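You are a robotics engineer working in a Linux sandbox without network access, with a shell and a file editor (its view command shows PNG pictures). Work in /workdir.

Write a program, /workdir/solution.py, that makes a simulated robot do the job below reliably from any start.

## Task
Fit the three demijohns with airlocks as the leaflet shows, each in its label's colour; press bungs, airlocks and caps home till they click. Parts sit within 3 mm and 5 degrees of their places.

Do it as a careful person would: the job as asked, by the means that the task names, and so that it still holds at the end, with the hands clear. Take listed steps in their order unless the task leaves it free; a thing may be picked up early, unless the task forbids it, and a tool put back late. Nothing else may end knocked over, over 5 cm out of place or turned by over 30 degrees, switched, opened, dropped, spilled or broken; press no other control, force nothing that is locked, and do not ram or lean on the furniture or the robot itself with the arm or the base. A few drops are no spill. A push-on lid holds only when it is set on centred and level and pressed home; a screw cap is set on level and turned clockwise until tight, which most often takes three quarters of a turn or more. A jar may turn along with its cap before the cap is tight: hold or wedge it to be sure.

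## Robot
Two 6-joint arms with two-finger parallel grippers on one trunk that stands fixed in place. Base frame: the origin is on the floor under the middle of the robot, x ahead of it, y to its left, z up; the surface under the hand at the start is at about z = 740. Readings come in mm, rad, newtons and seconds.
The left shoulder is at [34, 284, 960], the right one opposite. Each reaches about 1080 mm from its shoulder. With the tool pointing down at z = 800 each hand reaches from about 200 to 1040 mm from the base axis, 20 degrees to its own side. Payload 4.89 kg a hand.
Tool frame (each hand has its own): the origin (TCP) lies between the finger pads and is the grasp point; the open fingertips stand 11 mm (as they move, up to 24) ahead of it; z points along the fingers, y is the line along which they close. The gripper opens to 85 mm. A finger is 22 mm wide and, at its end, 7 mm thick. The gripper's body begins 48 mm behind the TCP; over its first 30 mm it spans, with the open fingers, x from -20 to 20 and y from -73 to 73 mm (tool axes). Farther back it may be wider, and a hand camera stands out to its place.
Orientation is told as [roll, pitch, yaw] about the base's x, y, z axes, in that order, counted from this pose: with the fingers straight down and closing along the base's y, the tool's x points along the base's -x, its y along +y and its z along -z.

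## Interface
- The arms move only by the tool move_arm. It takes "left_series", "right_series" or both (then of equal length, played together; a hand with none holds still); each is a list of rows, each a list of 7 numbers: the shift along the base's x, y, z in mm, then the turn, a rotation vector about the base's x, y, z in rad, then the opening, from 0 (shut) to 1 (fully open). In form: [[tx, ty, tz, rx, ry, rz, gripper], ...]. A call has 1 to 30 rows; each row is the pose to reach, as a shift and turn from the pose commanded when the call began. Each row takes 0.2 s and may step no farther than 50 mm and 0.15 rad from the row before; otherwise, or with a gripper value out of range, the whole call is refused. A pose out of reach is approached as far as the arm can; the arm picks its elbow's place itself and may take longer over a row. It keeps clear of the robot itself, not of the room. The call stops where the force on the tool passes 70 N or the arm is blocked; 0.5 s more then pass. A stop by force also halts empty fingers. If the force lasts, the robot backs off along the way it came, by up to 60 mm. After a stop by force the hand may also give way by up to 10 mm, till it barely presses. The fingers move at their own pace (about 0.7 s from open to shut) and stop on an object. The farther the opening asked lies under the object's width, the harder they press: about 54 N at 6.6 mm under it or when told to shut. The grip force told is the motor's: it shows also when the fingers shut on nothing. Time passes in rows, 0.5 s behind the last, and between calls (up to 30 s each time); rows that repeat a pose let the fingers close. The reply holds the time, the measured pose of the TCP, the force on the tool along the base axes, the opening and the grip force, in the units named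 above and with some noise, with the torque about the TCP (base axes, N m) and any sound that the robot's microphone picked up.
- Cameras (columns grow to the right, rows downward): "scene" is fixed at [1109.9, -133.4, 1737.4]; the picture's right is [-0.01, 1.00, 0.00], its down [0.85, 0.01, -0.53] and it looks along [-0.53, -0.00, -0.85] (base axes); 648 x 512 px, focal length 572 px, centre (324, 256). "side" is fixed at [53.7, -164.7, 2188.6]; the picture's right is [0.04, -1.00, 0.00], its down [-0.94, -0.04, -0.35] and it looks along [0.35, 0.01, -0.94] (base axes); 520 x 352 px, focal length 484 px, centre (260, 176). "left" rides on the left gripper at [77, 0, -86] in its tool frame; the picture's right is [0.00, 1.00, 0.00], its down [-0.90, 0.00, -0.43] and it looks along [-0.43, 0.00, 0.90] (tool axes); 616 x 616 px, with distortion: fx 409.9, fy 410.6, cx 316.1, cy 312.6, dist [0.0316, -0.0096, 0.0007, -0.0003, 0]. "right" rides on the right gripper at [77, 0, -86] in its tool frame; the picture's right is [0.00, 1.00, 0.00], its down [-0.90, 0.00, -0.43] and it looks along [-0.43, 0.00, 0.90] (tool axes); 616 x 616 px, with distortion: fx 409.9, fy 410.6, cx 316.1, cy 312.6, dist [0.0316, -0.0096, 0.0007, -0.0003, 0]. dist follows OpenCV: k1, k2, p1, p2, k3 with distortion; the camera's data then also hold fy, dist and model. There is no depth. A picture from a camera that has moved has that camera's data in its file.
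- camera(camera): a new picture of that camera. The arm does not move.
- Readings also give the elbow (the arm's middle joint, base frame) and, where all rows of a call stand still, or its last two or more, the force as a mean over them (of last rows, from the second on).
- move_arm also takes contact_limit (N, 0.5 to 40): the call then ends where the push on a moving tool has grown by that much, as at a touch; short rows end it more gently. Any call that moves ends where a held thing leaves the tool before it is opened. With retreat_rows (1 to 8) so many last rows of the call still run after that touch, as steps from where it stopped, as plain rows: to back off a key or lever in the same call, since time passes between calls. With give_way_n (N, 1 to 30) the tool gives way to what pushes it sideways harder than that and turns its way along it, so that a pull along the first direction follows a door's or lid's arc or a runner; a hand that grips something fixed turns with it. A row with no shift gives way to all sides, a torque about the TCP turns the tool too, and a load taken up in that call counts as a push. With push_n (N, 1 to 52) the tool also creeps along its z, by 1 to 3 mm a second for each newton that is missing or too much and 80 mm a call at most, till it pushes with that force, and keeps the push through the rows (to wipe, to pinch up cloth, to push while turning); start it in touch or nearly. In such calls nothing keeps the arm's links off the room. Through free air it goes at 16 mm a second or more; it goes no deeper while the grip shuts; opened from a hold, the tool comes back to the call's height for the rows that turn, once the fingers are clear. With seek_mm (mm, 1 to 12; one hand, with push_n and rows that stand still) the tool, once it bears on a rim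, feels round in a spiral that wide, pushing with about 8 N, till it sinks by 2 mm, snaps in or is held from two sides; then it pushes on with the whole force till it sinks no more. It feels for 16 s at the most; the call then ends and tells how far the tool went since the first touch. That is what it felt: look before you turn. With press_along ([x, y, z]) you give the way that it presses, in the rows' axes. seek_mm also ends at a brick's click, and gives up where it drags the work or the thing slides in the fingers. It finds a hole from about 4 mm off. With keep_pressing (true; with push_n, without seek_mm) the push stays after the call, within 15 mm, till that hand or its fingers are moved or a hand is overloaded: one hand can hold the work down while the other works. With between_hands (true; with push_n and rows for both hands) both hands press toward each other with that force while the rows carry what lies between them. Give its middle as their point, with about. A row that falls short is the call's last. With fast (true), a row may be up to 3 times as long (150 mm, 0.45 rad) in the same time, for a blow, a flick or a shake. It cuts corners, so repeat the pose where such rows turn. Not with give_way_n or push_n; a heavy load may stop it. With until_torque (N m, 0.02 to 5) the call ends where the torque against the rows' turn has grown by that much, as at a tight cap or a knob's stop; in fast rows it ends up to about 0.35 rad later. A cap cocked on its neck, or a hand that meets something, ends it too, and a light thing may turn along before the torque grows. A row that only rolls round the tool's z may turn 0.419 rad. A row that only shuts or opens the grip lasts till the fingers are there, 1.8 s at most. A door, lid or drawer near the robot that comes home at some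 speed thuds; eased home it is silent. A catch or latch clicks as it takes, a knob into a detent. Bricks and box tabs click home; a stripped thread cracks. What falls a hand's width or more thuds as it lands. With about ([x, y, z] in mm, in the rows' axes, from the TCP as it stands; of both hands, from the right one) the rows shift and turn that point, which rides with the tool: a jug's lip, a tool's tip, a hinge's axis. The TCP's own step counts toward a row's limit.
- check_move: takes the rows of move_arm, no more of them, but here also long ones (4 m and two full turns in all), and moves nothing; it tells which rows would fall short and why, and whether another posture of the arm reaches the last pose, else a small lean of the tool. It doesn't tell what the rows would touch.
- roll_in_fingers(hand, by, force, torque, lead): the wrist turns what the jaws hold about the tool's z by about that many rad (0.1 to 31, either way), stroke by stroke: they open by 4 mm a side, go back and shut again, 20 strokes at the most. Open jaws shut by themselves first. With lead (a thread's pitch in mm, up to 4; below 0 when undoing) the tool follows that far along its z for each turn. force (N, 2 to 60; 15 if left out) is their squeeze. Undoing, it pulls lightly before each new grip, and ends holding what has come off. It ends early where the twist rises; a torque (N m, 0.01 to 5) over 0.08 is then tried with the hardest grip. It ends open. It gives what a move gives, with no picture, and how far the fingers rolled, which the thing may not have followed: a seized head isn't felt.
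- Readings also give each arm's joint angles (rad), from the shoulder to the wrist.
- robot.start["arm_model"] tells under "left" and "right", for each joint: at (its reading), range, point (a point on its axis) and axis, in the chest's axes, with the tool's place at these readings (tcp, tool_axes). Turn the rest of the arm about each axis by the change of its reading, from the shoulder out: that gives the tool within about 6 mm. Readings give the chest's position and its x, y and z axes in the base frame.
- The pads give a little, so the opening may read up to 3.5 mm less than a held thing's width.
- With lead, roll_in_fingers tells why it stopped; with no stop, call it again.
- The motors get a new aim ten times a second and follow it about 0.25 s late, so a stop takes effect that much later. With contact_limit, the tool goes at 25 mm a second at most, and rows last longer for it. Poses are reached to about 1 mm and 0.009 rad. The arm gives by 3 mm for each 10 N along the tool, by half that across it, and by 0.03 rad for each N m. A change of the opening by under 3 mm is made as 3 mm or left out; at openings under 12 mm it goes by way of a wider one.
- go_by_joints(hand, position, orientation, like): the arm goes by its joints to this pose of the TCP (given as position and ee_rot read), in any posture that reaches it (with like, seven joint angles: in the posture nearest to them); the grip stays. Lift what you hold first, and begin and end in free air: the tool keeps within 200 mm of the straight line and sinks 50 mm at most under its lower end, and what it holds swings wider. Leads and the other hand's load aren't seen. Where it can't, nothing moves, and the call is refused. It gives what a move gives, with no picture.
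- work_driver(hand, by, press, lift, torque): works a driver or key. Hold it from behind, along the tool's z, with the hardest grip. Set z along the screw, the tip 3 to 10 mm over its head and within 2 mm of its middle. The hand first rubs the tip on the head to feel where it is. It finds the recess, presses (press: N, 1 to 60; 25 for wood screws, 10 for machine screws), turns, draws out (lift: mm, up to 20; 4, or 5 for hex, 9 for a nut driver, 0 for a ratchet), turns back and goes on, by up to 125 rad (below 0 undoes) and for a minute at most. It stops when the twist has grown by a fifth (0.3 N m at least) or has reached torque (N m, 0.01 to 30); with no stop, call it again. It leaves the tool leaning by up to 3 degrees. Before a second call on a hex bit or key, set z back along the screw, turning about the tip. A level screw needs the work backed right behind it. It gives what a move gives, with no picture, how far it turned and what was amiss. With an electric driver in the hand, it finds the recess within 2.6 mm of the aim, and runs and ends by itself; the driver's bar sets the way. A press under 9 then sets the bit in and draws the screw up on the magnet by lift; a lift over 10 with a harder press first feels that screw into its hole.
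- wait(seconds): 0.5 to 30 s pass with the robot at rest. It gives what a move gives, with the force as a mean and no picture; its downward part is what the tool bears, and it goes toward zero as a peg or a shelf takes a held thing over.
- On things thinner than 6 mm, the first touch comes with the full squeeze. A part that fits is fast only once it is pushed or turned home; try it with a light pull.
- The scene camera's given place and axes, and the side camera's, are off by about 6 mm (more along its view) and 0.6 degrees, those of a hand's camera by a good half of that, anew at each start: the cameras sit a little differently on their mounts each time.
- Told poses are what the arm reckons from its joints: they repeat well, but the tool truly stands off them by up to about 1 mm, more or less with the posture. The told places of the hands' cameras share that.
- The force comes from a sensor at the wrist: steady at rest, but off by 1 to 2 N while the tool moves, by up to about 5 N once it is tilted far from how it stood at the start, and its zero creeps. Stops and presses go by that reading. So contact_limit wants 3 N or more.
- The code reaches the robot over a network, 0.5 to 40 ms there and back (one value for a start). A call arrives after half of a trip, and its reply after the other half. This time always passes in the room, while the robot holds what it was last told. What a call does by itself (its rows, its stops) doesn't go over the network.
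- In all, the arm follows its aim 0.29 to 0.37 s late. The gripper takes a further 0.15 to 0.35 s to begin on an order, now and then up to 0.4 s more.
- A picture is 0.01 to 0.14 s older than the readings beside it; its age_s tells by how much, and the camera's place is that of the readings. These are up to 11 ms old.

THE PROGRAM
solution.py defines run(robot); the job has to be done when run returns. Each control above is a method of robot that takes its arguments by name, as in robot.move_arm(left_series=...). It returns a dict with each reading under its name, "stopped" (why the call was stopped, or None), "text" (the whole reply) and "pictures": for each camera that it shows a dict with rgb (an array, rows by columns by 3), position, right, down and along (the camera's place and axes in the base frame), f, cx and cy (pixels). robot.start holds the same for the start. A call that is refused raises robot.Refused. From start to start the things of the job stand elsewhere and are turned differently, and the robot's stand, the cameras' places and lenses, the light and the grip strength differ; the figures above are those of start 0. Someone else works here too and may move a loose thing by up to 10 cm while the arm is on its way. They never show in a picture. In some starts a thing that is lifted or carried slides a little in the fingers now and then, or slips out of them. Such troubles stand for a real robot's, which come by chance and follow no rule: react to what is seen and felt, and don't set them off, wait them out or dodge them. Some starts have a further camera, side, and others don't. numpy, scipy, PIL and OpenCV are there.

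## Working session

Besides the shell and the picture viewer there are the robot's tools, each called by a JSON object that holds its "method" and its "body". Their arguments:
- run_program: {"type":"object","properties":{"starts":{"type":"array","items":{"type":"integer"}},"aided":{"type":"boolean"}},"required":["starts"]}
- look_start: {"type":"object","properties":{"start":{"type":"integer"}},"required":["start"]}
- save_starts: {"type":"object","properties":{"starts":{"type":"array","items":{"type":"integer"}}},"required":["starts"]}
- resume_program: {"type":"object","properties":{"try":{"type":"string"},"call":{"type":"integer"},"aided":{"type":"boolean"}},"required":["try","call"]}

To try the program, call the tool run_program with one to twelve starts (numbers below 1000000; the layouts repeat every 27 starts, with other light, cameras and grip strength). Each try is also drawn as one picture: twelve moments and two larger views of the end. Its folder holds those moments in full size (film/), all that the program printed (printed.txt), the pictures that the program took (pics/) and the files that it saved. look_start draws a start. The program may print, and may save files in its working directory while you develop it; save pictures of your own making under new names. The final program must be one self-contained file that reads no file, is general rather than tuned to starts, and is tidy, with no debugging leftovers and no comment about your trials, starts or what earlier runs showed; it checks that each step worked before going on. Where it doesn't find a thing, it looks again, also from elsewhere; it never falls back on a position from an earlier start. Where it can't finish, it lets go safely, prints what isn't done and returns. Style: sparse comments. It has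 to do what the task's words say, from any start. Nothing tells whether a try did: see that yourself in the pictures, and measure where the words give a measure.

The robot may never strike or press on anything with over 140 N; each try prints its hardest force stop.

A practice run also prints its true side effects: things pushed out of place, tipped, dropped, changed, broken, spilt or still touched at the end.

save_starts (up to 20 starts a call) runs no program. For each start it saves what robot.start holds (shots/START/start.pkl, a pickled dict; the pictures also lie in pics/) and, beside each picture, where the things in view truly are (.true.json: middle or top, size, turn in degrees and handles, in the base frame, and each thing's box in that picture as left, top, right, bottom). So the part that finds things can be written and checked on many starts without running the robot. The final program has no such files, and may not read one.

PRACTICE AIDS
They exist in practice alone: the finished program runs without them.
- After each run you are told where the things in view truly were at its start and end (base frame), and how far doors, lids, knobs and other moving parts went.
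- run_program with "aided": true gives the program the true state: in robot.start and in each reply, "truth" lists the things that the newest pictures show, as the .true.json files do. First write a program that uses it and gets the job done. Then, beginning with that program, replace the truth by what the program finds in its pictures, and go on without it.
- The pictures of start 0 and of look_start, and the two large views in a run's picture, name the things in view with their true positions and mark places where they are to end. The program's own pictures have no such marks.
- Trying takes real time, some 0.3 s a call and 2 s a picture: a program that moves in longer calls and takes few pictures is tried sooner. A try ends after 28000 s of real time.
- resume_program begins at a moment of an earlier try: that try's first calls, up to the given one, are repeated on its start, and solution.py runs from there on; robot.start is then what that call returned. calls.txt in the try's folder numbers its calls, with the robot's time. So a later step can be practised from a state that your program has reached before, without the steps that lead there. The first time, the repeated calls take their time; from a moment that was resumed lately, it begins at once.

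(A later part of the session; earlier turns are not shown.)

View /workdir/tmp/m1.jpg

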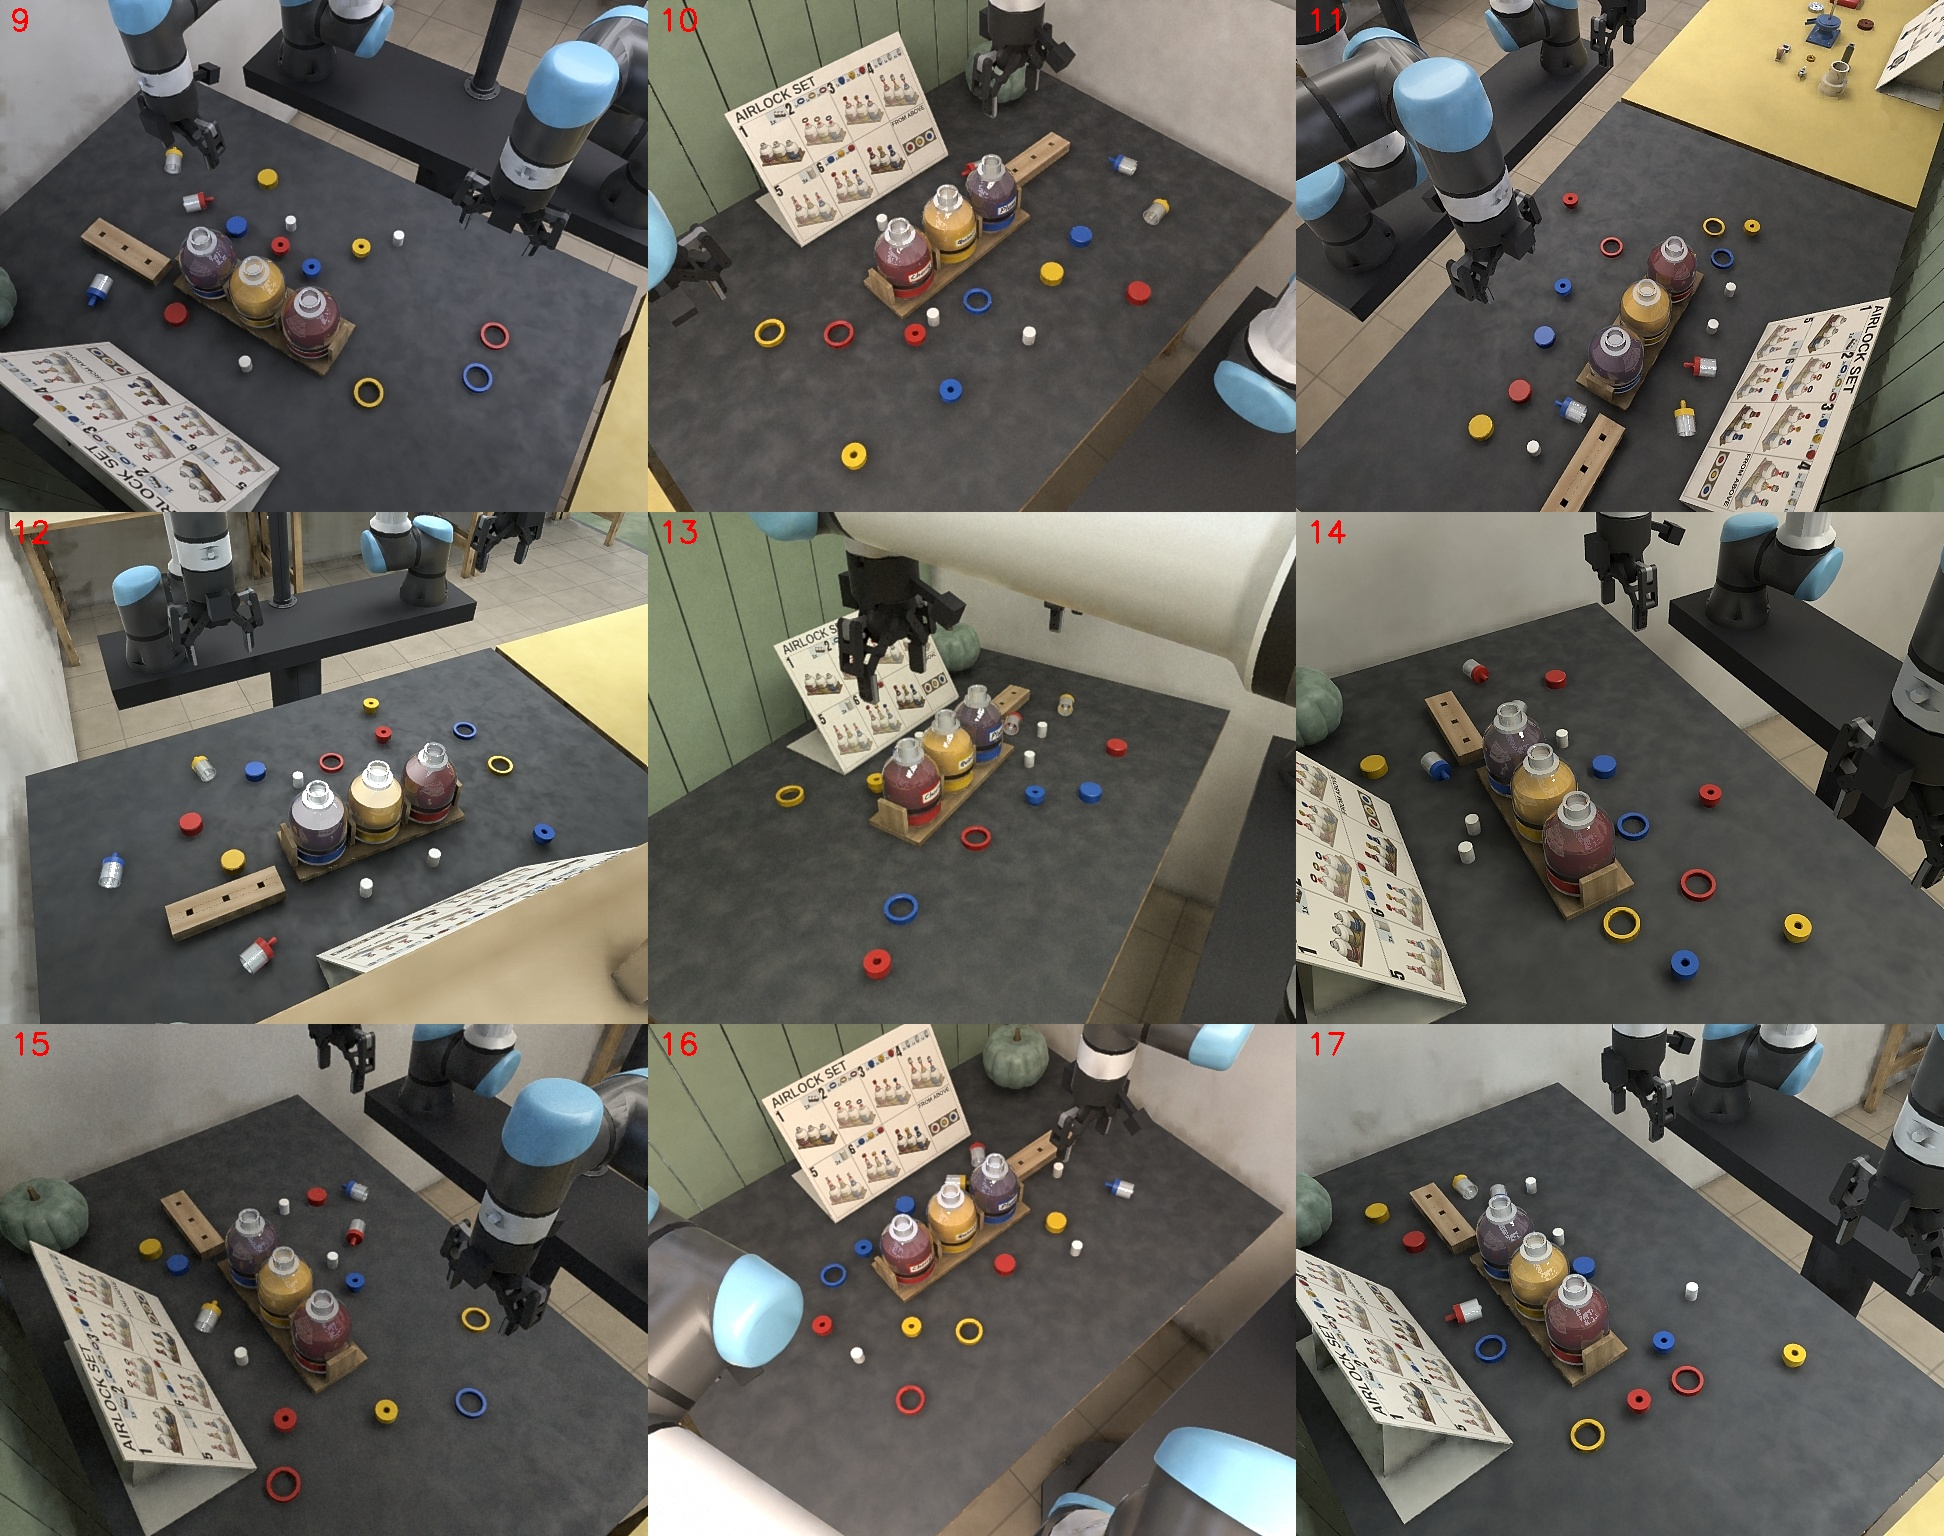

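```bash
cd /workdir; cat > tmp/lay.py <<'E'
import json,glob,numpy as np,collections
al=collections.defaultdict(list)
for s in range(27):
    t={}
    for f in glob.glob(f'shots/{s}/pics/*.true.json'):
        for x in json.load(open(f))['things']: t[(x['name'],tuple(x['centre']))]=x
    P=[x for x in t.values() if 'stand' not in x['name']]
    st=[x for x in t.values() if 'stand' in x['name']]
    c=np.array([x['centre'][:2] for x in P])
    d=np.linalg.norm(c[:,None]-c[None],axis=2)+np.eye(len(c))*1e4
    out=''
    if st:
        sc=np.array(st[0]['centre'][:2]); r=c-sc
        dd=np.hypot(np.maximum(abs(r[:,0])-60,0),np.maximum(abs(r[:,1])-185,0))
        out=f'stand {sc} mind {dd.min():.0f} {P[dd.argmin()]["name"]} rel x {r[:,0].min()} {r[:,0].max()} y {r[:,1].min()} {r[:,1].max()}'
    print(s,len(P),'min pair',round(d.min()),out)
    for x in P: al[x['name'].split()[-1]].append(x['centre'][:2])
for k,v in al.items():
    v=np.array(v); print(k,v.min(0),v.max(0))
E
python3 tmp/lay.py
```

```text
0 15 min pair 66 stand [ 670. -140.] mind 27 bell float rel x -283.0 197.0 y -434.0 430.0
1 15 min pair 71 stand [ 770. -140.] mind 49 yellow neck collar rel x -266.0 185.0 y -402.0 331.0
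2 15 min pair 61 stand [ 670. -140.] mind 46 bell float rel x -198.0 194.0 y -525.0 421.0
3 15 min pair 69 
4 15 min pair 83 stand [720. -90.] mind 39 yellow bung rel x -262.0 178.0 y -474.0 360.0
5 15 min pair 66 stand [ 770. -190.] mind 57 yellow neck collar rel x -251.0 257.0 y -317.0 449.0
6 15 min pair 70 stand [670. -40.] mind 54 yellow dust cap rel x -228.0 149.0 y -445.0 299.0
7 15 min pair 62 stand [ 670. -240.] mind 45 blue bung rel x -268.0 163.0 y -514.0 468.0
8 15 min pair 71 
9 15 min pair 64 stand [ 670. -140.] mind 49 red dust cap rel x -283.0 154.0 y -396.0 434.0
10 15 min pair 52 stand [ 670. -240.] mind 45 bell float rel x -348.0 152.0 y -455.0 414.0
11 15 min pair 92 stand [ 720. -240.] mind 55 blue airlock rel x -337.0 169.0 y -357.0 365.0
12 15 min pair 95 stand [ 770. -140.] mind 62 bell float rel x -332.0 166.0 y -494.0 346.0
13 15 min pair 71 stand [720. -90.] mind 54 bell float rel x -272.0 252.0 y -420.0 423.0
14 15 min pair 60 stand [720. -90.] mind 49 yellow neck collar rel x -272.0 221.0 y -468.0 376.0
15 15 min pair 78 stand [720. -90.] mind 73 bell float rel x -319.0 195.0 y -307.0 361.0
16 15 min pair 83 stand [720.  10.] mind 38 blue bung rel x -236.0 149.0 y -385.0 346.0
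17 15 min pair 81 stand [ 720. -190.] mind 49 blue dust cap rel x -281.0 157.0 y -421.0 374.0
18 15 min pair 79 stand [ 670. -240.] mind 41 red bung rel x -265.0 244.0 y -391.0 314.0
19 15 min pair 57 stand [ 820. -190.] mind 37 bell float rel x -318.0 204.0 y -446.0 359.0
20 15 min pair 80 stand [ 770. -140.] mind 47 bell float rel x -308.0 184.0 y -493.0 302.0
21 15 min pair 75 stand [ 670. -240.] mind 41 blue bung rel x -305.0 166.0 y -299.0 422.0
22 15 min pair 51 stand [ 670. -140.] mind 56 blue dust cap rel x -276.0 168.0 y -465.0 376.0
23 15 min pair 74 stand [ 820. -190.] mind 38 bell float rel x -168.0 148.0 y -519.0 414.0
24 15 min pair 72 
25 15 min pair 82 stand [ 720. -190.] mind 38 bell float rel x -261.0 181.0 y -483.0 425.0
26 15 min pair 77 stand [ 770. -240.] mind 33 bell float rel x -279.0 168.0 y -393.0 357.0
collar [ 369. -199.] [972. 311.]
float [ 370. -579.] [968. 338.]
bung [ 383. -258.] [1023.  356.]
airlock [ 365. -754.] [976. -95.]
cap [ 322. -673.] [1027.  124.]
```

```bash
cd /workdir; cat > base.py <<'E'
import numpy as np, cv2, pickle
from scipy.spatial.transform import Rotation as Rot
R0 = np.diag([-1.0, 1.0, -1.0])
def rpy(r, p, y):
    return Rot.from_euler('xyz', [r, p, y]).as_matrix() @ R0
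class Arm:
    def __init__(s, robot, side):
        s.robot, s.side = robot, side
        s.take(robot.start); s.g = s.w / 85.1
    def take(s, r):
        s.r = r
        s.p = np.array(r[s.side + '_position'], float)
        s.R = rpy(*r[s.side + '_ee_rot'])
        s.w = r[s.side + '_grip_width']
        s.f = np.array(r[s.side + '_ft_force'])
    def go(s, p=None, R=None, g=None, step=45, hold=0, **kw):
        p = s.p if p is None else np.array(p, float)
        R = s.R if R is None else R
        if g is not None: s.g = g
        s.g = min(s.g, 1.0)
        while True:
            d = p - s.p; w = Rot.from_matrix(R @ s.R.T).as_rotvec()
            n = max(1, int(np.ceil(max(np.linalg.norm(d) / step, np.linalg.norm(w) / 0.14))))
            m = min(n, 30 - hold)
            rows = [[*(d * (i + 1) / n), *(w * (i + 1) / n), s.g] for i in range(m)]
            rows += [rows[-1]] * hold
            r = s.robot.move_arm(**{s.side + '_series': [[float(v) for v in x] for x in rows]}, **kw)
            s.take(r)
            if m == n or r['stopped']: return r
    def look(s, name=None):
        r = s.robot.camera(camera=s.side)
        pic = r['pictures'][s.side]
        if name: pickle.dump(dict(pic=pic, p=s.p, R=s.R, w=s.w, truth=r.get('truth')), open(name + '.pkl', 'wb'))
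        return pic
E
cat base.py > solution.py; cat >> solution.py <<'E'
def run(robot):
    print(robot.start.get('truth'))
    print([m for m in dir(robot) if not m.startswith('_')])
    A = Arm(robot, 'right')
    r = A.go([800, -140, 1060], rpy(0, -0.45, 0)); print(r['text'], list(r), list(r.get('pictures', {})))
    A.look('leaf1')
    for i, (y, z, x) in enumerate([(-40, 1010, 960), (-220, 1010, 960), (-40, 930, 900), (-220, 930, 900)]):
        A.go([x, y, z + 30], rpy(0, -0.45, 0)); A.look(f'leaf{i+2}')
    A.go([700, -140, 1060], rpy(0, 0, 0))
    A.go([670, -140, 960], rpy(0, 0, 0)); A.look('neck1')
    A.go([670, -140, 1060], rpy(0, 0, 0))
    A.go([572, -435, 1060])
    A.go([572, -435, 830]); A.look('lock1')
    A.go([660, -500, 830]); A.look('rack1')
    r = A.go([660, -500, 1060]); print(r['text'])
E
```

```text
(no output)
```

{"method": "run_program", "body": {"starts": [0], "aided": true}}

```text
start 0: the program ran to its end; ended at 24 s after 20 calls; force stops 0; side effects: none; picture: runs/003_start0/film.png
truly, at the start (base frame, mm): red neck collar middle [566.0, -29.0, 746.0], turned -90.0 degrees; bell float middle [467.0, -51.0, 755.0], turned 118.0 degrees; yellow neck collar middle [790.0, -106.0, 746.0], turned -110.0 degrees; bell float middle [413.0, 74.0, 755.0], turned -44.0 degrees; blue neck collar middle [622.0, 290.0, 746.0], turned 112.0 degrees; bell float middle [623.0, -352.0, 755.0], turned 97.0 degrees; red bung middle [686.0, 120.0, 754.0], turned 135.0 degrees; red airlock middle [834.0, -229.0, 759.0], turned -160.0 degrees; red dust cap middle [520.0, -213.0, 750.0], turned 154.0 degrees; yellow bung middle [867.0, 89.0, 754.0], turned 144.0 degrees; yellow airlock middle [841.0, -313.0, 759.0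], turned -11.0 degrees; yellow dust cap middle [532.0, -574.0, 750.0], turned 56.0 degrees; blue bung middle [459.0, 15.0, 754.0], turned -114.0 degrees; blue airlock middle [572.0, -435.0, 759.0], turned -101.0 degrees; blue dust cap middle [387.0, -211.0, 750.0], turned -5.0 degrees; demijohn stand middle [670.0, -140.0, 827.0], turned -90.0 degrees
truly, at the end (base frame, mm): red neck collar middle [566.0, -29.0, 746.0], turned -90.0 degrees; bell float middle [467.0, -51.0, 755.0], turned 118.0 degrees; yellow neck collar middle [790.0, -106.0, 746.0], turned -110.0 degrees; bell float middle [413.0, 74.0, 755.0], turned -44.0 degrees; blue neck collar middle [622.0, 290.0, 746.0], turned 112.0 degrees; bell float middle [623.0, -352.0, 755.0], turned 97.0 degrees; red bung middle [686.0, 120.0, 754.0], turned 135.0 degrees; red airlock middle [834.0, -229.0, 759.0], turned -160.0 degrees; red dust cap middle [520.0, -213.0, 750.0], turned 154.0 degrees; yellow bung middle [867.0, 89.0, 754.0], turned 144.0 degrees; yellow airlock middle [841.0, -313.0, 759.0], turned -11.0 degrees; yellow dust cap middle [532.0, -574.0, 750.0], turned 56.0 degrees; blue bung middle [459.0, 15.0, 754.0], turned -114.0 degrees; blue airlock middle [572.0, -435.0, 759.0], turned -101.0 degrees; blue dust cap middle [387.0, -211.0, 750.0], turned -5.0 degrees; airlock holder middle [720.0, -460.0, 754.0], turned -90.0 degrees
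15.0, 754.0], 'size': [38.0, 38.0, 28.0], 'yaw': -114.0, 'tilt': 0, 'foot_top_z': [740.0, 768.0]}, {'name': 'blue airlock', 'centre': [572.0, -435.0, 759.0], 'size': [38.0, 38.0, 68.0], 'yaw': -101.0, 'tilt': 90, 'foot_top_z': [740.0, 778.0]}, {'name': 'blue dust cap', 'centre': [387.0, -211.0, 750.0], 'size': [46.0, 46.0, 21.0], 'yaw': -5.0, 'tilt': 0, 'foot_top_z': [740.0, 761.0]}, {'name': 'demijohn stand', 'centre': [670.0, -140.0, 827.0], 'size': [370.0, 120.0, 174.0], 'yaw': -90.0, 'tilt': 0, 'foot_top_z': [740.0, 914.0]}]
['Refused', 'start']
clock: 2.2
left_position: [525.8, 195.5, 1127.4]
left_ee_rot: [0.0, -0.002, 0.0]
left_ft_force: [-0.4, 0.6, 0.0]
left_torque: [-0.09, -0.06, 0.0]
left_grip_width: 85.1
left_finger_force: 0.0
left_joint angles: [0.187, 0.017, 0.0, 1.595, 1.614, 1.571, 0.188]
left_elbow: [66.1, 411.8, 1385.0]
right_position: [800.6, -139.9, 1060.3]
right_ee_rot: [-0.004, -0.449, 0.002]
right_ft_force: [0.7, 0.7, 0.2]
right_torque: [-0.06, 0.1, -0.05]
right_grip_width: 85.1
right_finger_force: 0.0
right_joint angles: [0.222, 0.518, 0.0, 1.293, 2.25, 1.67, 0.199]
right_elbow: [264.0, -367.1, 1328.9]
right joints allow a turn about the tool's z of: [2.793, -3.142]
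chest position: [0.2, 0.0, 960.0]
chest axes: [[1.0, 0.0001, -0.0001], [-0.0001, 1.0, 0.0], [0.0001, 0.0, 1.0]] ['stopped', 'text', 'clock', 'left_position', 'left_ee_rot', 'left_ft_force', 'left_torque', 'left_grip_width', 'left_finger_force', 'left_joint angles', 'left_elbow', 'right_position', 'right_ee_rot', 'right_ft_force', 'right_torque', 'right_grip_width', 'right_finger_force', 'right_joint angles', 'right_elbow', "right joints allow a turn about the tool's z of", 'chest position', 'chest axes', 'truth', 'pictures'] []
clock: 24.2
left_position: [525.8, 195.4, 1127.3]
left_ee_rot: [0.0, -0.002, 0.0]
left_ft_force: [-0.1, -0.2, 0.1]
left_torque: [0.02, -0.02, 0.0]
left_grip_width: 85.1
left_finger_force: 0.1
left_joint angles: [0.187, 0.017, 0.0, 1.595, 1.614, 1.571, 0.188]
left_elbow: [66.1, 411.8, 1385.0]
right_position: [659.5, -499.8, 1060.0]
right_ee_rot: [0.0, 0.0, -0.004]
right_ft_force: [-0.1, -0.6, -0.2]
right_torque: [0.08, -0.02, 0.01]
right_grip_width: 85.1
right_finger_force: 0.0
right_joint angles: [-0.356, 0.248, 0.0, 1.503, 1.751, 1.571, -0.351]
right_elbow: [160.1, -450.1, 1371.8]
right joints allow a turn about the tool's z of: [3.316, -2.618]
chest position: [0.0, 0.0, 960.0]
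chest axes: [[1.0, 0.0, 0.0], [0.0, 1.0, 0.0001], [0.0, -0.0001, 1.0]]
```

```bash
cd /workdir; ls runs/003_start0 runs/003_start0/*/; cat runs/003_start0/calls.txt | cut -c1-200 | head; python3 -c "
import pickle,cv2,numpy as np,glob
L=[pickle.load(open(glob.glob(f'runs/003_start0/**/leaf{i}.pkl',recursive=True)[0],'rb'))['pic']['rgb'][::-1,::-1,::-1] for i in range(1,6)]
cv2.imwrite('tmp/a.png',np.vstack([np.hstack(L[1:3]),np.hstack(L[3:5])]))
cv2.imwrite('tmp/b.png',cv2.resize(L[0],None,fx=2,fy=2,interpolation=cv2.INTER_CUBIC))
"
```

```text
runs/003_start0:
calls.txt
film
film.png
leaf1.pkl
leaf2.pkl
leaf3.pkl
leaf4.pkl
leaf5.pkl
lock1.pkl
neck1.pkl
pics
printed.txt
rack1.pkl
solution.py

runs/003_start0/film/:
00_0s.png
01_0s.png
02_6s.png
03_6s.png
04_13s.png
05_13s.png
06_18s.png
07_18s.png
08_24s.png
09_24s.png
10_24s.png
11_24s.png

runs/003_start0/pics/:
000_left.json
000_left.png
000_right.json
000_right.png
000_scene.json
000_scene.png
000_side.json
000_side.png
002_right.json
002_right.png
004_right.json
004_right.png
007_right.json
007_right.png
009_right.json
009_right.png
011_right.json
011_right.png
015_right.json
015_right.png
020_right.json
020_right.png
022_right.json
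022_right.png
1 2.2 s move_arm
2 2.2 s camera
3 4.1 s move_arm
4 4.2 s camera
5 6.4 s move_arm
6 6.5 s camera
7 8.9 s move_arm
8 9.0 s camera
9 11.2 s move_arm
10 11.3 s camera
```

View /workdir/tmp/a.png

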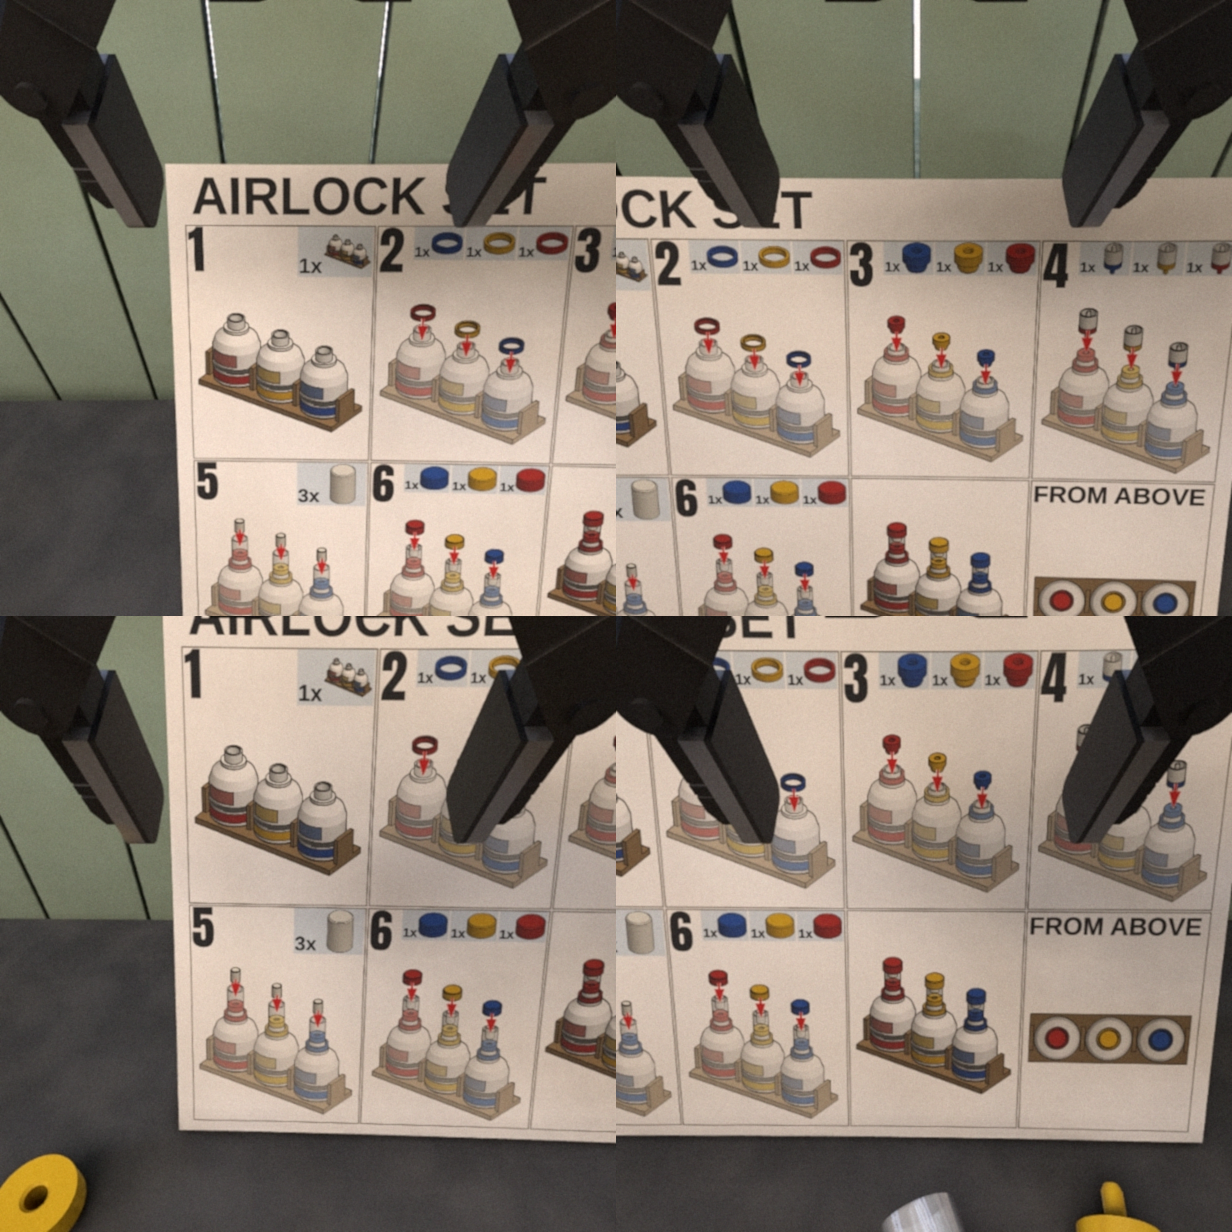

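```bash
cd /workdir; python3 -c "
import pickle,cv2,numpy as np,glob
L=[pickle.load(open(f'runs/003_start0/{n}.pkl','rb'))['pic']['rgb'][...,::-1] for n in ['neck1','lock1','rack1','leaf1']]
cv2.imwrite('tmp/a.png',np.vstack([np.hstack(L[0:2]),np.hstack(L[2:4])]))
print(pickle.load(open(f'runs/003_start0/rack1.pkl','rb'))['truth'])
"
```

```text
[{'name': 'red neck collar', 'centre': [566.0, -29.0, 746.0], 'size': [54.0, 54.0, 12.0], 'yaw': -90.0, 'tilt': 0, 'foot_top_z': [740.0, 752.0]}, {'name': 'bell float', 'centre': [467.0, -51.0, 755.0], 'size': [22.0, 22.0, 31.0], 'yaw': 118.0, 'tilt': 0, 'foot_top_z': [740.0, 771.0]}, {'name': 'yellow neck collar', 'centre': [790.0, -106.0, 746.0], 'size': [54.0, 54.0, 12.0], 'yaw': -110.0, 'tilt': 0, 'foot_top_z': [740.0, 752.0]}, {'name': 'bell float', 'centre': [413.0, 74.0, 755.0], 'size': [22.0, 22.0, 31.0], 'yaw': -44.0, 'tilt': 0, 'foot_top_z': [740.0, 771.0]}, {'name': 'blue neck collar', 'centre': [622.0, 290.0, 746.0], 'size': [54.0, 54.0, 12.0], 'yaw': 112.0, 'tilt': 0, 'foot_top_z': [740.0, 752.0]}, {'name': 'bell float', 'centre': [623.0, -352.0, 755.0], 'size': [22.0, 22.0, 31.0], 'yaw': 97.0, 'tilt': 0, 'foot_top_z': [740.0, 771.0]}, {'name': 'red bung', 'centre': [686.0, 120.0, 754.0], 'size': [38.0, 38.0, 28.0], 'yaw': 135.0, 'tilt': 0, 'foot_top_z': [740.0, 768.0]}, {'name': 'red airlock', 'centre': [834.0, -229.0, 759.0], 'size': [38.0, 38.0, 68.0], 'yaw': -160.0, 'tilt': 90, 'foot_top_z': [740.0, 778.0]}, {'name': 'red dust cap', 'centre': [520.0, -213.0, 750.0], 'size': [46.0, 46.0, 21.0], 'yaw': 154.0, 'tilt': 0, 'foot_top_z': [740.0, 761.0]}, {'name': 'yellow bung', 'centre': [867.0, 89.0, 754.0], 'size': [38.0, 38.0, 28.0], 'yaw': 144.0, 'tilt': 0, 'foot_top_z': [740.0, 768.0]}, {'name': 'yellow airlock',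 'centre': [841.0, -313.0, 759.0], 'size': [38.0, 38.0, 68.0], 'yaw': -11.0, 'tilt': 90, 'foot_top_z': [740.0, 778.0]}, {'name': 'yellow dust cap', 'centre': [532.0, -574.0, 750.0], 'size': [46.0, 46.0, 21.0], 'yaw': 56.0, 'tilt': 0, 'foot_top_z': [740.0, 761.0]}, {'name': 'blue bung', 'centre': [459.0, 15.0, 754.0], 'size': [38.0, 38.0, 28.0], 'yaw': -114.0, 'tilt': 0, 'foot_top_z': [740.0, 768.0]}, {'name': 'blue airlock', 'centre': [572.0, -435.0, 759.0], 'size': [38.0, 38.0, 68.0], 'yaw': -101.0, 'tilt': 90, 'foot_top_z': [740.0, 778.0]}, {'name': 'blue dust cap', 'centre': [387.0, -211.0, 750.0], 'size': [46.0, 46.0, 21.0], 'yaw': -5.0, 'tilt': 0, 'foot_top_z': [740.0, 761.0]}, {'name': 'airlock holder', 'centre': [720.0, -460.0, 754.0], 'size': [203.0, 58.0, 28.0], 'yaw': -90.0, 'tilt': 0, 'foot_top_z': [740.0, 768.0]}]
```

View /workdir/tmp/a.png

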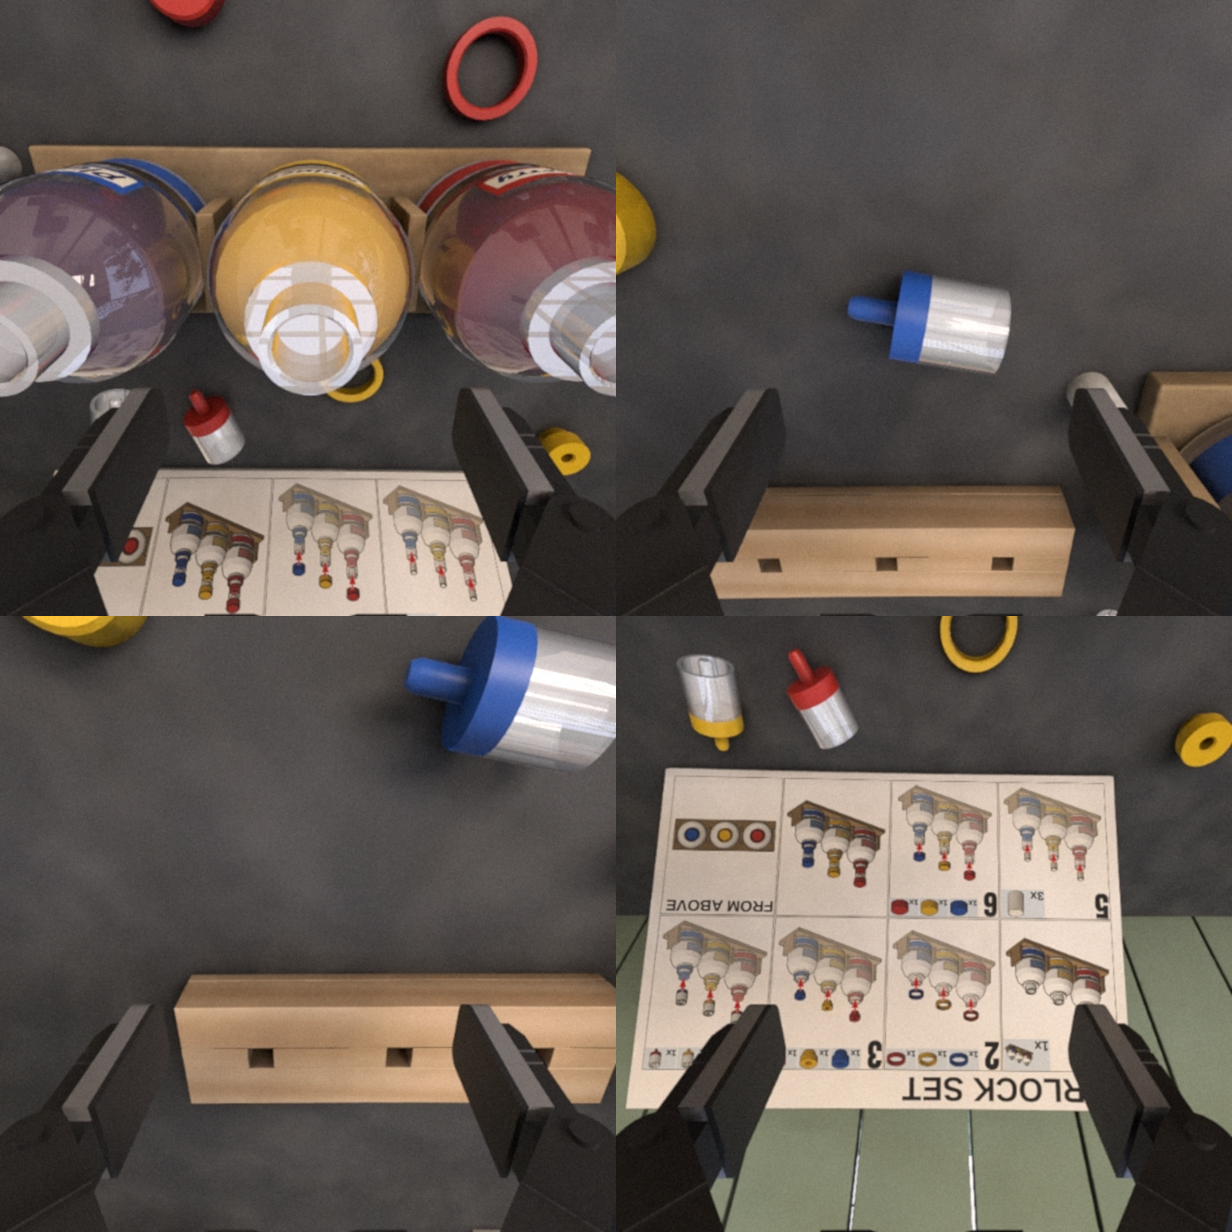

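View /workdir/runs/003_start0/film.png

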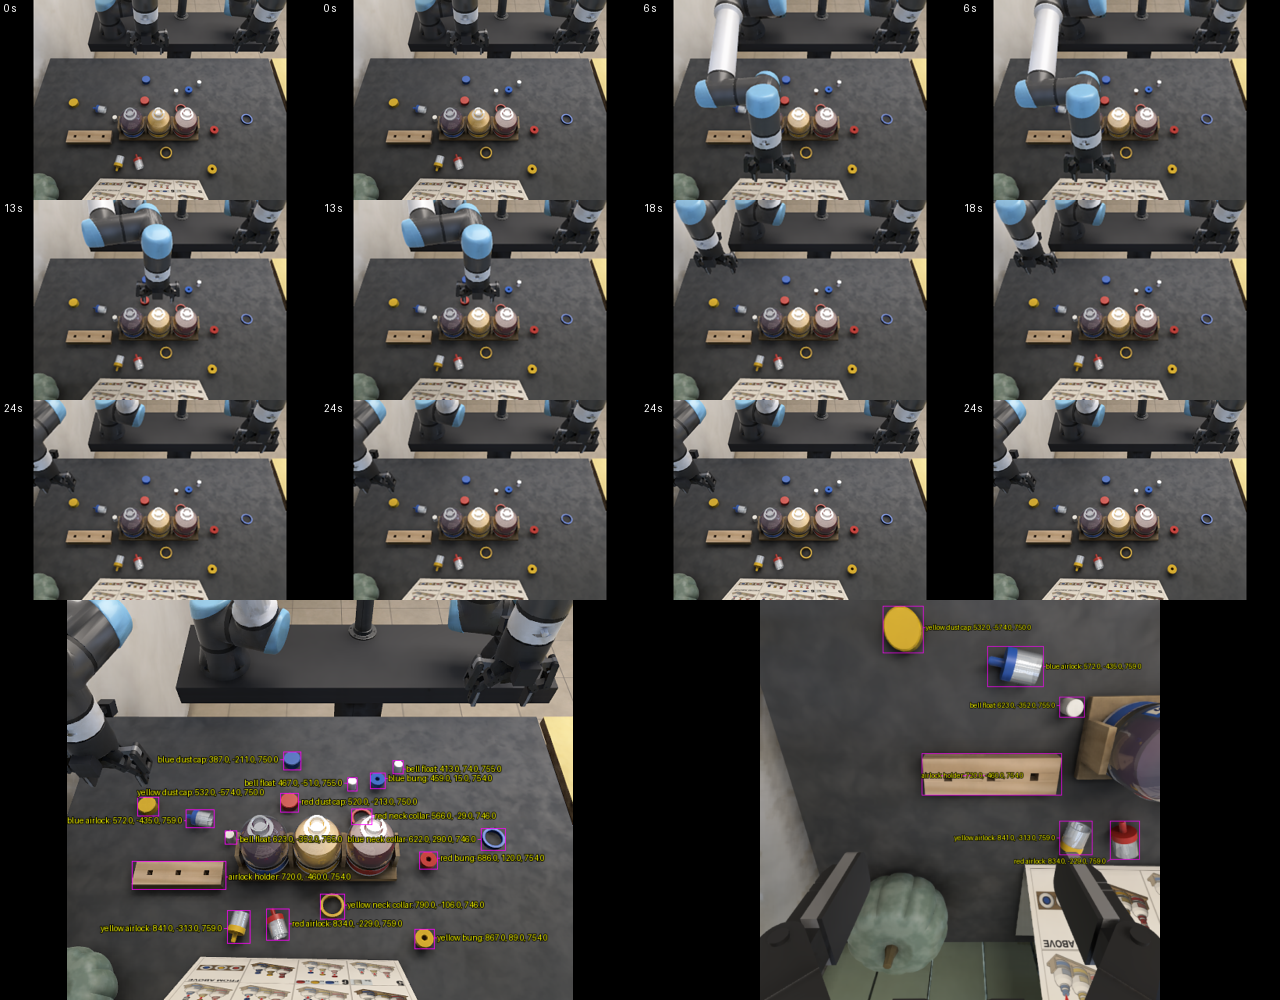

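```bash
cd /workdir; mkdir -p src; cat > src/a_geom.py <<'E'
"""Fits three demijohns with collar, bung, airlock, bell float and dust cap.

Lengths are in mm, angles in rad and places in the base frame, unless said otherwise.
"""
import itertools

import cv2
import numpy as np
from scipy import ndimage
from scipy.optimize import least_squares
from scipy.spatial.transform import Rotation

X, Y, Z = np.eye(3)
DOWN = np.diag([-1.0, 1.0, -1.0])


def unit(v):
    return v / np.maximum(np.linalg.norm(v, axis=-1, keepdims=True), 1e-9)


def turn(vector):
    return Rotation.from_rotvec(vector).as_matrix()


def heading(angle):
    return np.array([np.cos(angle), np.sin(angle), 0.0])


def tool_axes(yaw=0.0, pitch=0.0, roll=0.0):
    """Tool pointing down, leant towards its heading by pitch and sideways by roll."""
    return turn(Z * yaw) @ turn(-Y * pitch) @ turn(X * roll) @ DOWN


class Kinematics:
    """Closed-form model of one arm, elbow up.

    A posture is (heading, shoulder, elbow, wrist rise, wrist side tilt, tool roll).
    """

    def __init__(self, model, chest):
        point, axis = np.array(model['point']), np.array(model['axis'])
        lateral = axis[1]

        def across(v):
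            return np.linalg.norm(v - lateral * (v @ lateral))
        self.base = point[0] + chest
        self.upper, self.fore = across(point[3] - point[1]), across(point[4] - point[3])
        self.offset = (point[5] - point[0]) @ lateral
        self.upper_offset = (point[1] - point[0]) @ lateral
        self.wrist = abs((point[6] - point[5]) @ axis[5])
        self.tool = abs((np.array(model['tcp']) - point[5]) @ axis[6])
        self.range = np.array(model['range'])

    def inverse(self, p, R):
        """Postures for poses, and whether each is comfortably within reach."""
        z = R[..., 2]
        d = p - self.tool * z - self.base
        flat = np.hypot(d[..., 0], d[..., 1])
        head = np.arctan2(d[..., 1], d[..., 0]) - np.arcsin(np.clip(self.offset / flat, -1, 1))
        u = np.stack([np.cos(head), np.sin(head), 0 * head], -1)
        n = np.cross(Z, u)
        a = unit(np.cross(z, n))
        rise = np.arctan2(a[..., 2], (a * u).sum(-1))
        side = np.arcsin(np.clip((z * n).sum(-1), -1, 1))
        roll = np.arctan2((R[..., 1] * a).sum(-1), -(R[..., 0] * a).sum(-1))
        e = d - self.wrist * a
        out, up = (e * u).sum(-1), e[..., 2]
        bend = (out ** 2 + up ** 2 - self.upper ** 2 - self.fore ** 2) / (2 * self.upper * self.fore)
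        elbow = np.arccos(np.clip(bend, -1, 1))
        shoulder = np.arctan2(out, up) - np.arctan2(self.fore * np.sin(elbow),
                                                    self.upper + self.fore * np.cos(elbow))
        q = np.stack([head, shoulder, elbow, rise, side, roll], -1)
        return q, self.allows(q) & (flat > abs(self.offset) + 60)

    def allows(self, q):
        head, shoulder, elbow, rise, side, roll = np.moveaxis(q, -1, 0)
        return ((abs(head) < 1.7) & (shoulder > -0.7) & (shoulder < self.range[1, 1] - 0.1)
                & (elbow > 0.28) & (elbow < self.range[3, 1] - 0.25)
                & (shoulder + elbow + rise < self.range[4, 1] - 0.2) & (rise > -1.0) & (rise < 1.9)
                & (abs(side) < 1.1) & (abs(roll) < self.range[6, 1] - 0.06))

    def forward(self, q):
        """Tool place, tool axes, and the arm's links as (end, end, radius)."""
        head, shoulder, elbow, rise, side, roll = (v[..., None] for v in np.moveaxis(q, -1, 0))
        u = np.cos(head) * X + np.sin(head) * Y
        n = np.cross(Z, u)
        knee = self.base + self.upper * (np.sin(shoulder) * u + np.cos(shoulder) * Z)
        wrist1 = knee + self.fore * (np.sin(shoulder + elbow) * u + np.cos(shoulder + elbow) * Z)
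        a = np.cos(rise) * u + np.sin(rise) * Z
        wrist2 = wrist1 + self.offset * n
        wrist3 = wrist2 + self.wrist * a
        z = np.cos(side) * np.cross(n, a) + np.sin(side) * n
        x = -np.cos(roll) * a + np.sin(roll) * np.cross(a, z) * ROLL_SIGN
        inward = np.sign(self.offset) * n
        links = [(self.base + self.upper_offset * n, knee + self.upper_offset * n, 58),
                 (knee + self.upper_offset * n, knee, 60), (knee, wrist1, 43),
                 (wrist1 - 14 * inward, wrist2, 44), (wrist2 - 12 * a, wrist3 + 10 * a, 44),
                 (wrist3 - 20 * z, wrist3 + 135 * z, 44)]
        return wrist3 + self.tool * z, np.stack([x, np.cross(z, x), z], -1), links
E
cat > tmp/t1.py <<'E'
import pickle,sys
exec(open('src/a_geom.py').read())
d=pickle.load(open('shots/0/start.pkl','rb'))
for ROLL_SIGN in (1,-1):
  for side in ('left','right'):
    K=Kinematics(d['arm_model'][side],np.array(d['chest position']))
    p=np.array(d[side+'_position']);R=Rotation.from_euler('xyz',d[side+'_ee_rot']).as_matrix()@DOWN
    q,ok=K.inverse(p,R); p2,R2,l=K.forward(q)
    print(ROLL_SIGN,side,q.round(3),ok,d[side+'_joint angles'],(p2-p).round(3),abs(R2-R).max().round(4))
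  p=np.array([800.6, -139.9, 1060.3]);R=Rotation.from_euler('xyz',[-0.004, -0.449, 0.002]).as_matrix()@DOWN
  q,ok=K.inverse(p,R); p2,R2,l=K.forward(q);print(q.round(3),ok,(p2-p).round(3),abs(R2-R).max().round(4), abs(R-tool_axes(0,0.449)).max())
print(vars(K))
E
python3 tmp/t1.py
```

```text
1 left [-0.187  0.017  1.594  0.002  0.    -0.187] True [0.187, 0.017, 0.0, 1.595, 1.614, 1.571, 0.188] [ 0. -0.  0.] 0.0
1 right [0.222 0.052 1.564 0.    0.    0.222] True [0.222, 0.052, 0.0, 1.562, 1.614, 1.571, 0.222] [ 0. -0.  0.] 0.0
[ 0.222  0.518  1.293  0.439 -0.099  0.199] True [-0. -0.  0.] 0.0 0.0036035168609668874
-1 left [-0.187  0.017  1.594  0.002  0.    -0.187] True [0.187, 0.017, 0.0, 1.595, 1.614, 1.571, 0.188] [ 0. -0.  0.] 0.3662
-1 right [0.222 0.052 1.564 0.    0.    0.222] True [0.222, 0.052, 0.0, 1.562, 1.614, 1.571, 0.222] [ 0. -0.  0.] 0.429
[ 0.222  0.518  1.293  0.439 -0.099  0.199] True [-0. -0.  0.] 0.3872 0.0036035168609668874
{'base': array([  60., -420.,  960.]), 'upper': np.float64(424.99511463025794), 'fore': np.float64(392.04930545180156), 'offset': np.float64(134.01287), 'upper_offset': np.float64(137.97267000000002), 'wrist': np.float64(100.01440000000001), 'tool': np.float64(242.03935999999996), 'range': array([[-2.96706,  2.96706],
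       [-1.65806,  1.95477],
       [ 0.     ,  0.     ],
       [ 0.03491,  2.86234],
       [-1.15192,  4.76475],
       [-2.96706,  2.96706],
       [-3.05433,  3.05433]])}
```

```bash
cd /workdir; sed -i 's/ \* ROLL_SIGN//' src/a_geom.py; cat > src/x_base.py <<'E'

import pickle
def tip_ahead(w):
    return np.sqrt(57.5 ** 2 - (w / 2 - 5.7) ** 2) - 33.0
class Arm:
    def __init__(s, robot, side):
        s.robot, s.side = robot, side
        s.K = Kinematics(robot.start['arm_model'][side], np.array(robot.start['chest position']))
        s.take(robot.start); s.g = min(1, s.w / 85.0)
    def take(s, r):
        s.r = r
        s.p = np.array(r[s.side + '_position'], float)
        s.R = Rotation.from_euler('xyz', r[s.side + '_ee_rot']).as_matrix() @ DOWN
        s.w = r[s.side + '_grip_width']
        s.f = np.array(r[s.side + '_ft_force'])
    def send(s, poses, **kw):
        for k in range(0, len(poses), 30):
            rows = [[*(p - s.p), *Rotation.from_matrix(R @ s.R.T).as_rotvec(), s.g] for p, R in poses[k:k + 30]]
            r = s.robot.move_arm(**{s.side + '_series': [[float(v) for v in x] for x in rows]}, **kw)
            s.take(r)
            if r['stopped']: break
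        return r
    def line(s, p=None, R=None, w=None, step=40, hold=0, **kw):
        p = s.p if p is None else np.array(p, float)
        R = s.R if R is None else R
        if w is not None: s.g = w / 85
        d = p - s.p; v = Rotation.from_matrix(R @ s.R.T).as_rotvec()
        n = max(1, int(np.ceil(max(np.linalg.norm(d) / step, np.linalg.norm(v) / 0.12))))
        P = [(s.p + d * (i + 1) / n, turn(v * (i + 1) / n) @ s.R) for i in range(n)]
        return s.send(P + P[-1:] * hold, **kw)
    def joint(s, p, R, w=None):
        if w is not None: s.g = w / 85
        q0, _ = s.K.inverse(s.p, s.R); q1, ok = s.K.inverse(np.array(p, float), R)
        if not ok: print('NOT OK', p, q1)
        for n in range(1, 200):
            P, RR, _ = s.K.forward(np.linspace(q0, q1, n + 1))
            if np.linalg.norm(np.diff(P, axis=0), axis=1).max() < 44 and Rotation.from_matrix(RR[1:] @ RR[:-1].transpose(0, 2, 1)).magnitude().max() < 0.13: break
        return s.send(list(zip(P[1:], RR[1:])))
    def grip(s, w):
        s.g = w / 85
        return s.send([(s.p, s.R)])
    def look(s, name=None):
        r = s.robot.camera(camera=s.side); s.take(r)
        pic = r['pictures'][s.side]
        if name: pickle.dump(dict(pic=pic, p=s.p, R=s.R, w=s.w, truth=r.get('truth'), r={k:v for k,v in r.items() if k!='pictures'}), open(name + '.pkl', 'wb'))
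        return pic
    def say(s, tag=''):
        t = [l for l in s.r['text'].split('\n') if not l.startswith(('left', 'right', 'chest', 'clock'))]
        print(tag, s.r['clock'], s.p, s.r[s.side + '_ee_rot'], 'w', s.w, s.r[s.side + '_finger_force'], 'F', s.f, s.r[s.side + '_torque'], s.r['stopped'], t)
E
cat > src/x2.py <<'E'
def run(robot):
    A, B = Arm(robot, 'right'), Arm(robot, 'left')
    D = tool_axes()
    A.joint([400, -400, 900], D)
    for w in (85, 54, 38, 22, 0):
        A.line([400, -400, 775], D, w=w, hold=3); A.say('above')
        A.line([400, -400, 745], D, step=2, contact_limit=4); A.say(f'touch {w} {tip_ahead(w):.1f}')
    A.line([400, -400, 900], D, w=85)
    A.joint([520, -200, 1000], tool_axes(0, 1.126))
    A.line([630, -140, 945], tool_axes(0, 1.126)); A.look('side1')
    A.line([630, -140, 990], tool_axes(0, 0.8)); A.look('side2')
    A.line([520, -200, 1050], tool_axes(0, 1.126))
    P = np.array([560, 60, 1100.]); h = np.radians(44)
    def view(pitch, dist):
        R = tool_axes(h, pitch); along = R @ np.array([-0.43, 0, 0.903])
        return P - 22 * Z - along * dist - R @ np.array([77, 0, -86.]), R
    for name, xy, w, top in (('bung', (459, 15), 38, 768), ('float', (413, 74), 22, 771), ('collar', (566, -29), 54, 752), ('cap', (387, -211), 46, 761)):
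        A.joint([450, -450, 1050], tool_axes(0, 1.126))
        B.joint([*xy, 1000], D, w=w + 20)
        B.line([*xy, 850]); B.look(name + '_above')
        z = top - 9 + tip_ahead(w)
        B.line([*xy, z]); B.grip(0); B.say('grip ' + name)
        B.line([*xy, 1000]); B.look(name + '_hand'); B.say()
        B.joint(P, tool_axes(h))
        A.joint(*view(1.126, 215)); A.look(name + '_side')
        A.joint(*view(1.9, 200)); A.look(name + '_under')
        A.joint([450, -450, 1050], tool_axes(0, 1.126))
        B.joint([*xy, 1000], D); B.line([*xy, z + 0.5]); B.grip(w + 20); B.line([*xy, 1000])
        B.joint([450, 300, 1000], D)
E
cat src/a_geom.py src/x_base.py src/x2.py > solution.py
```

```text
(no output)
```

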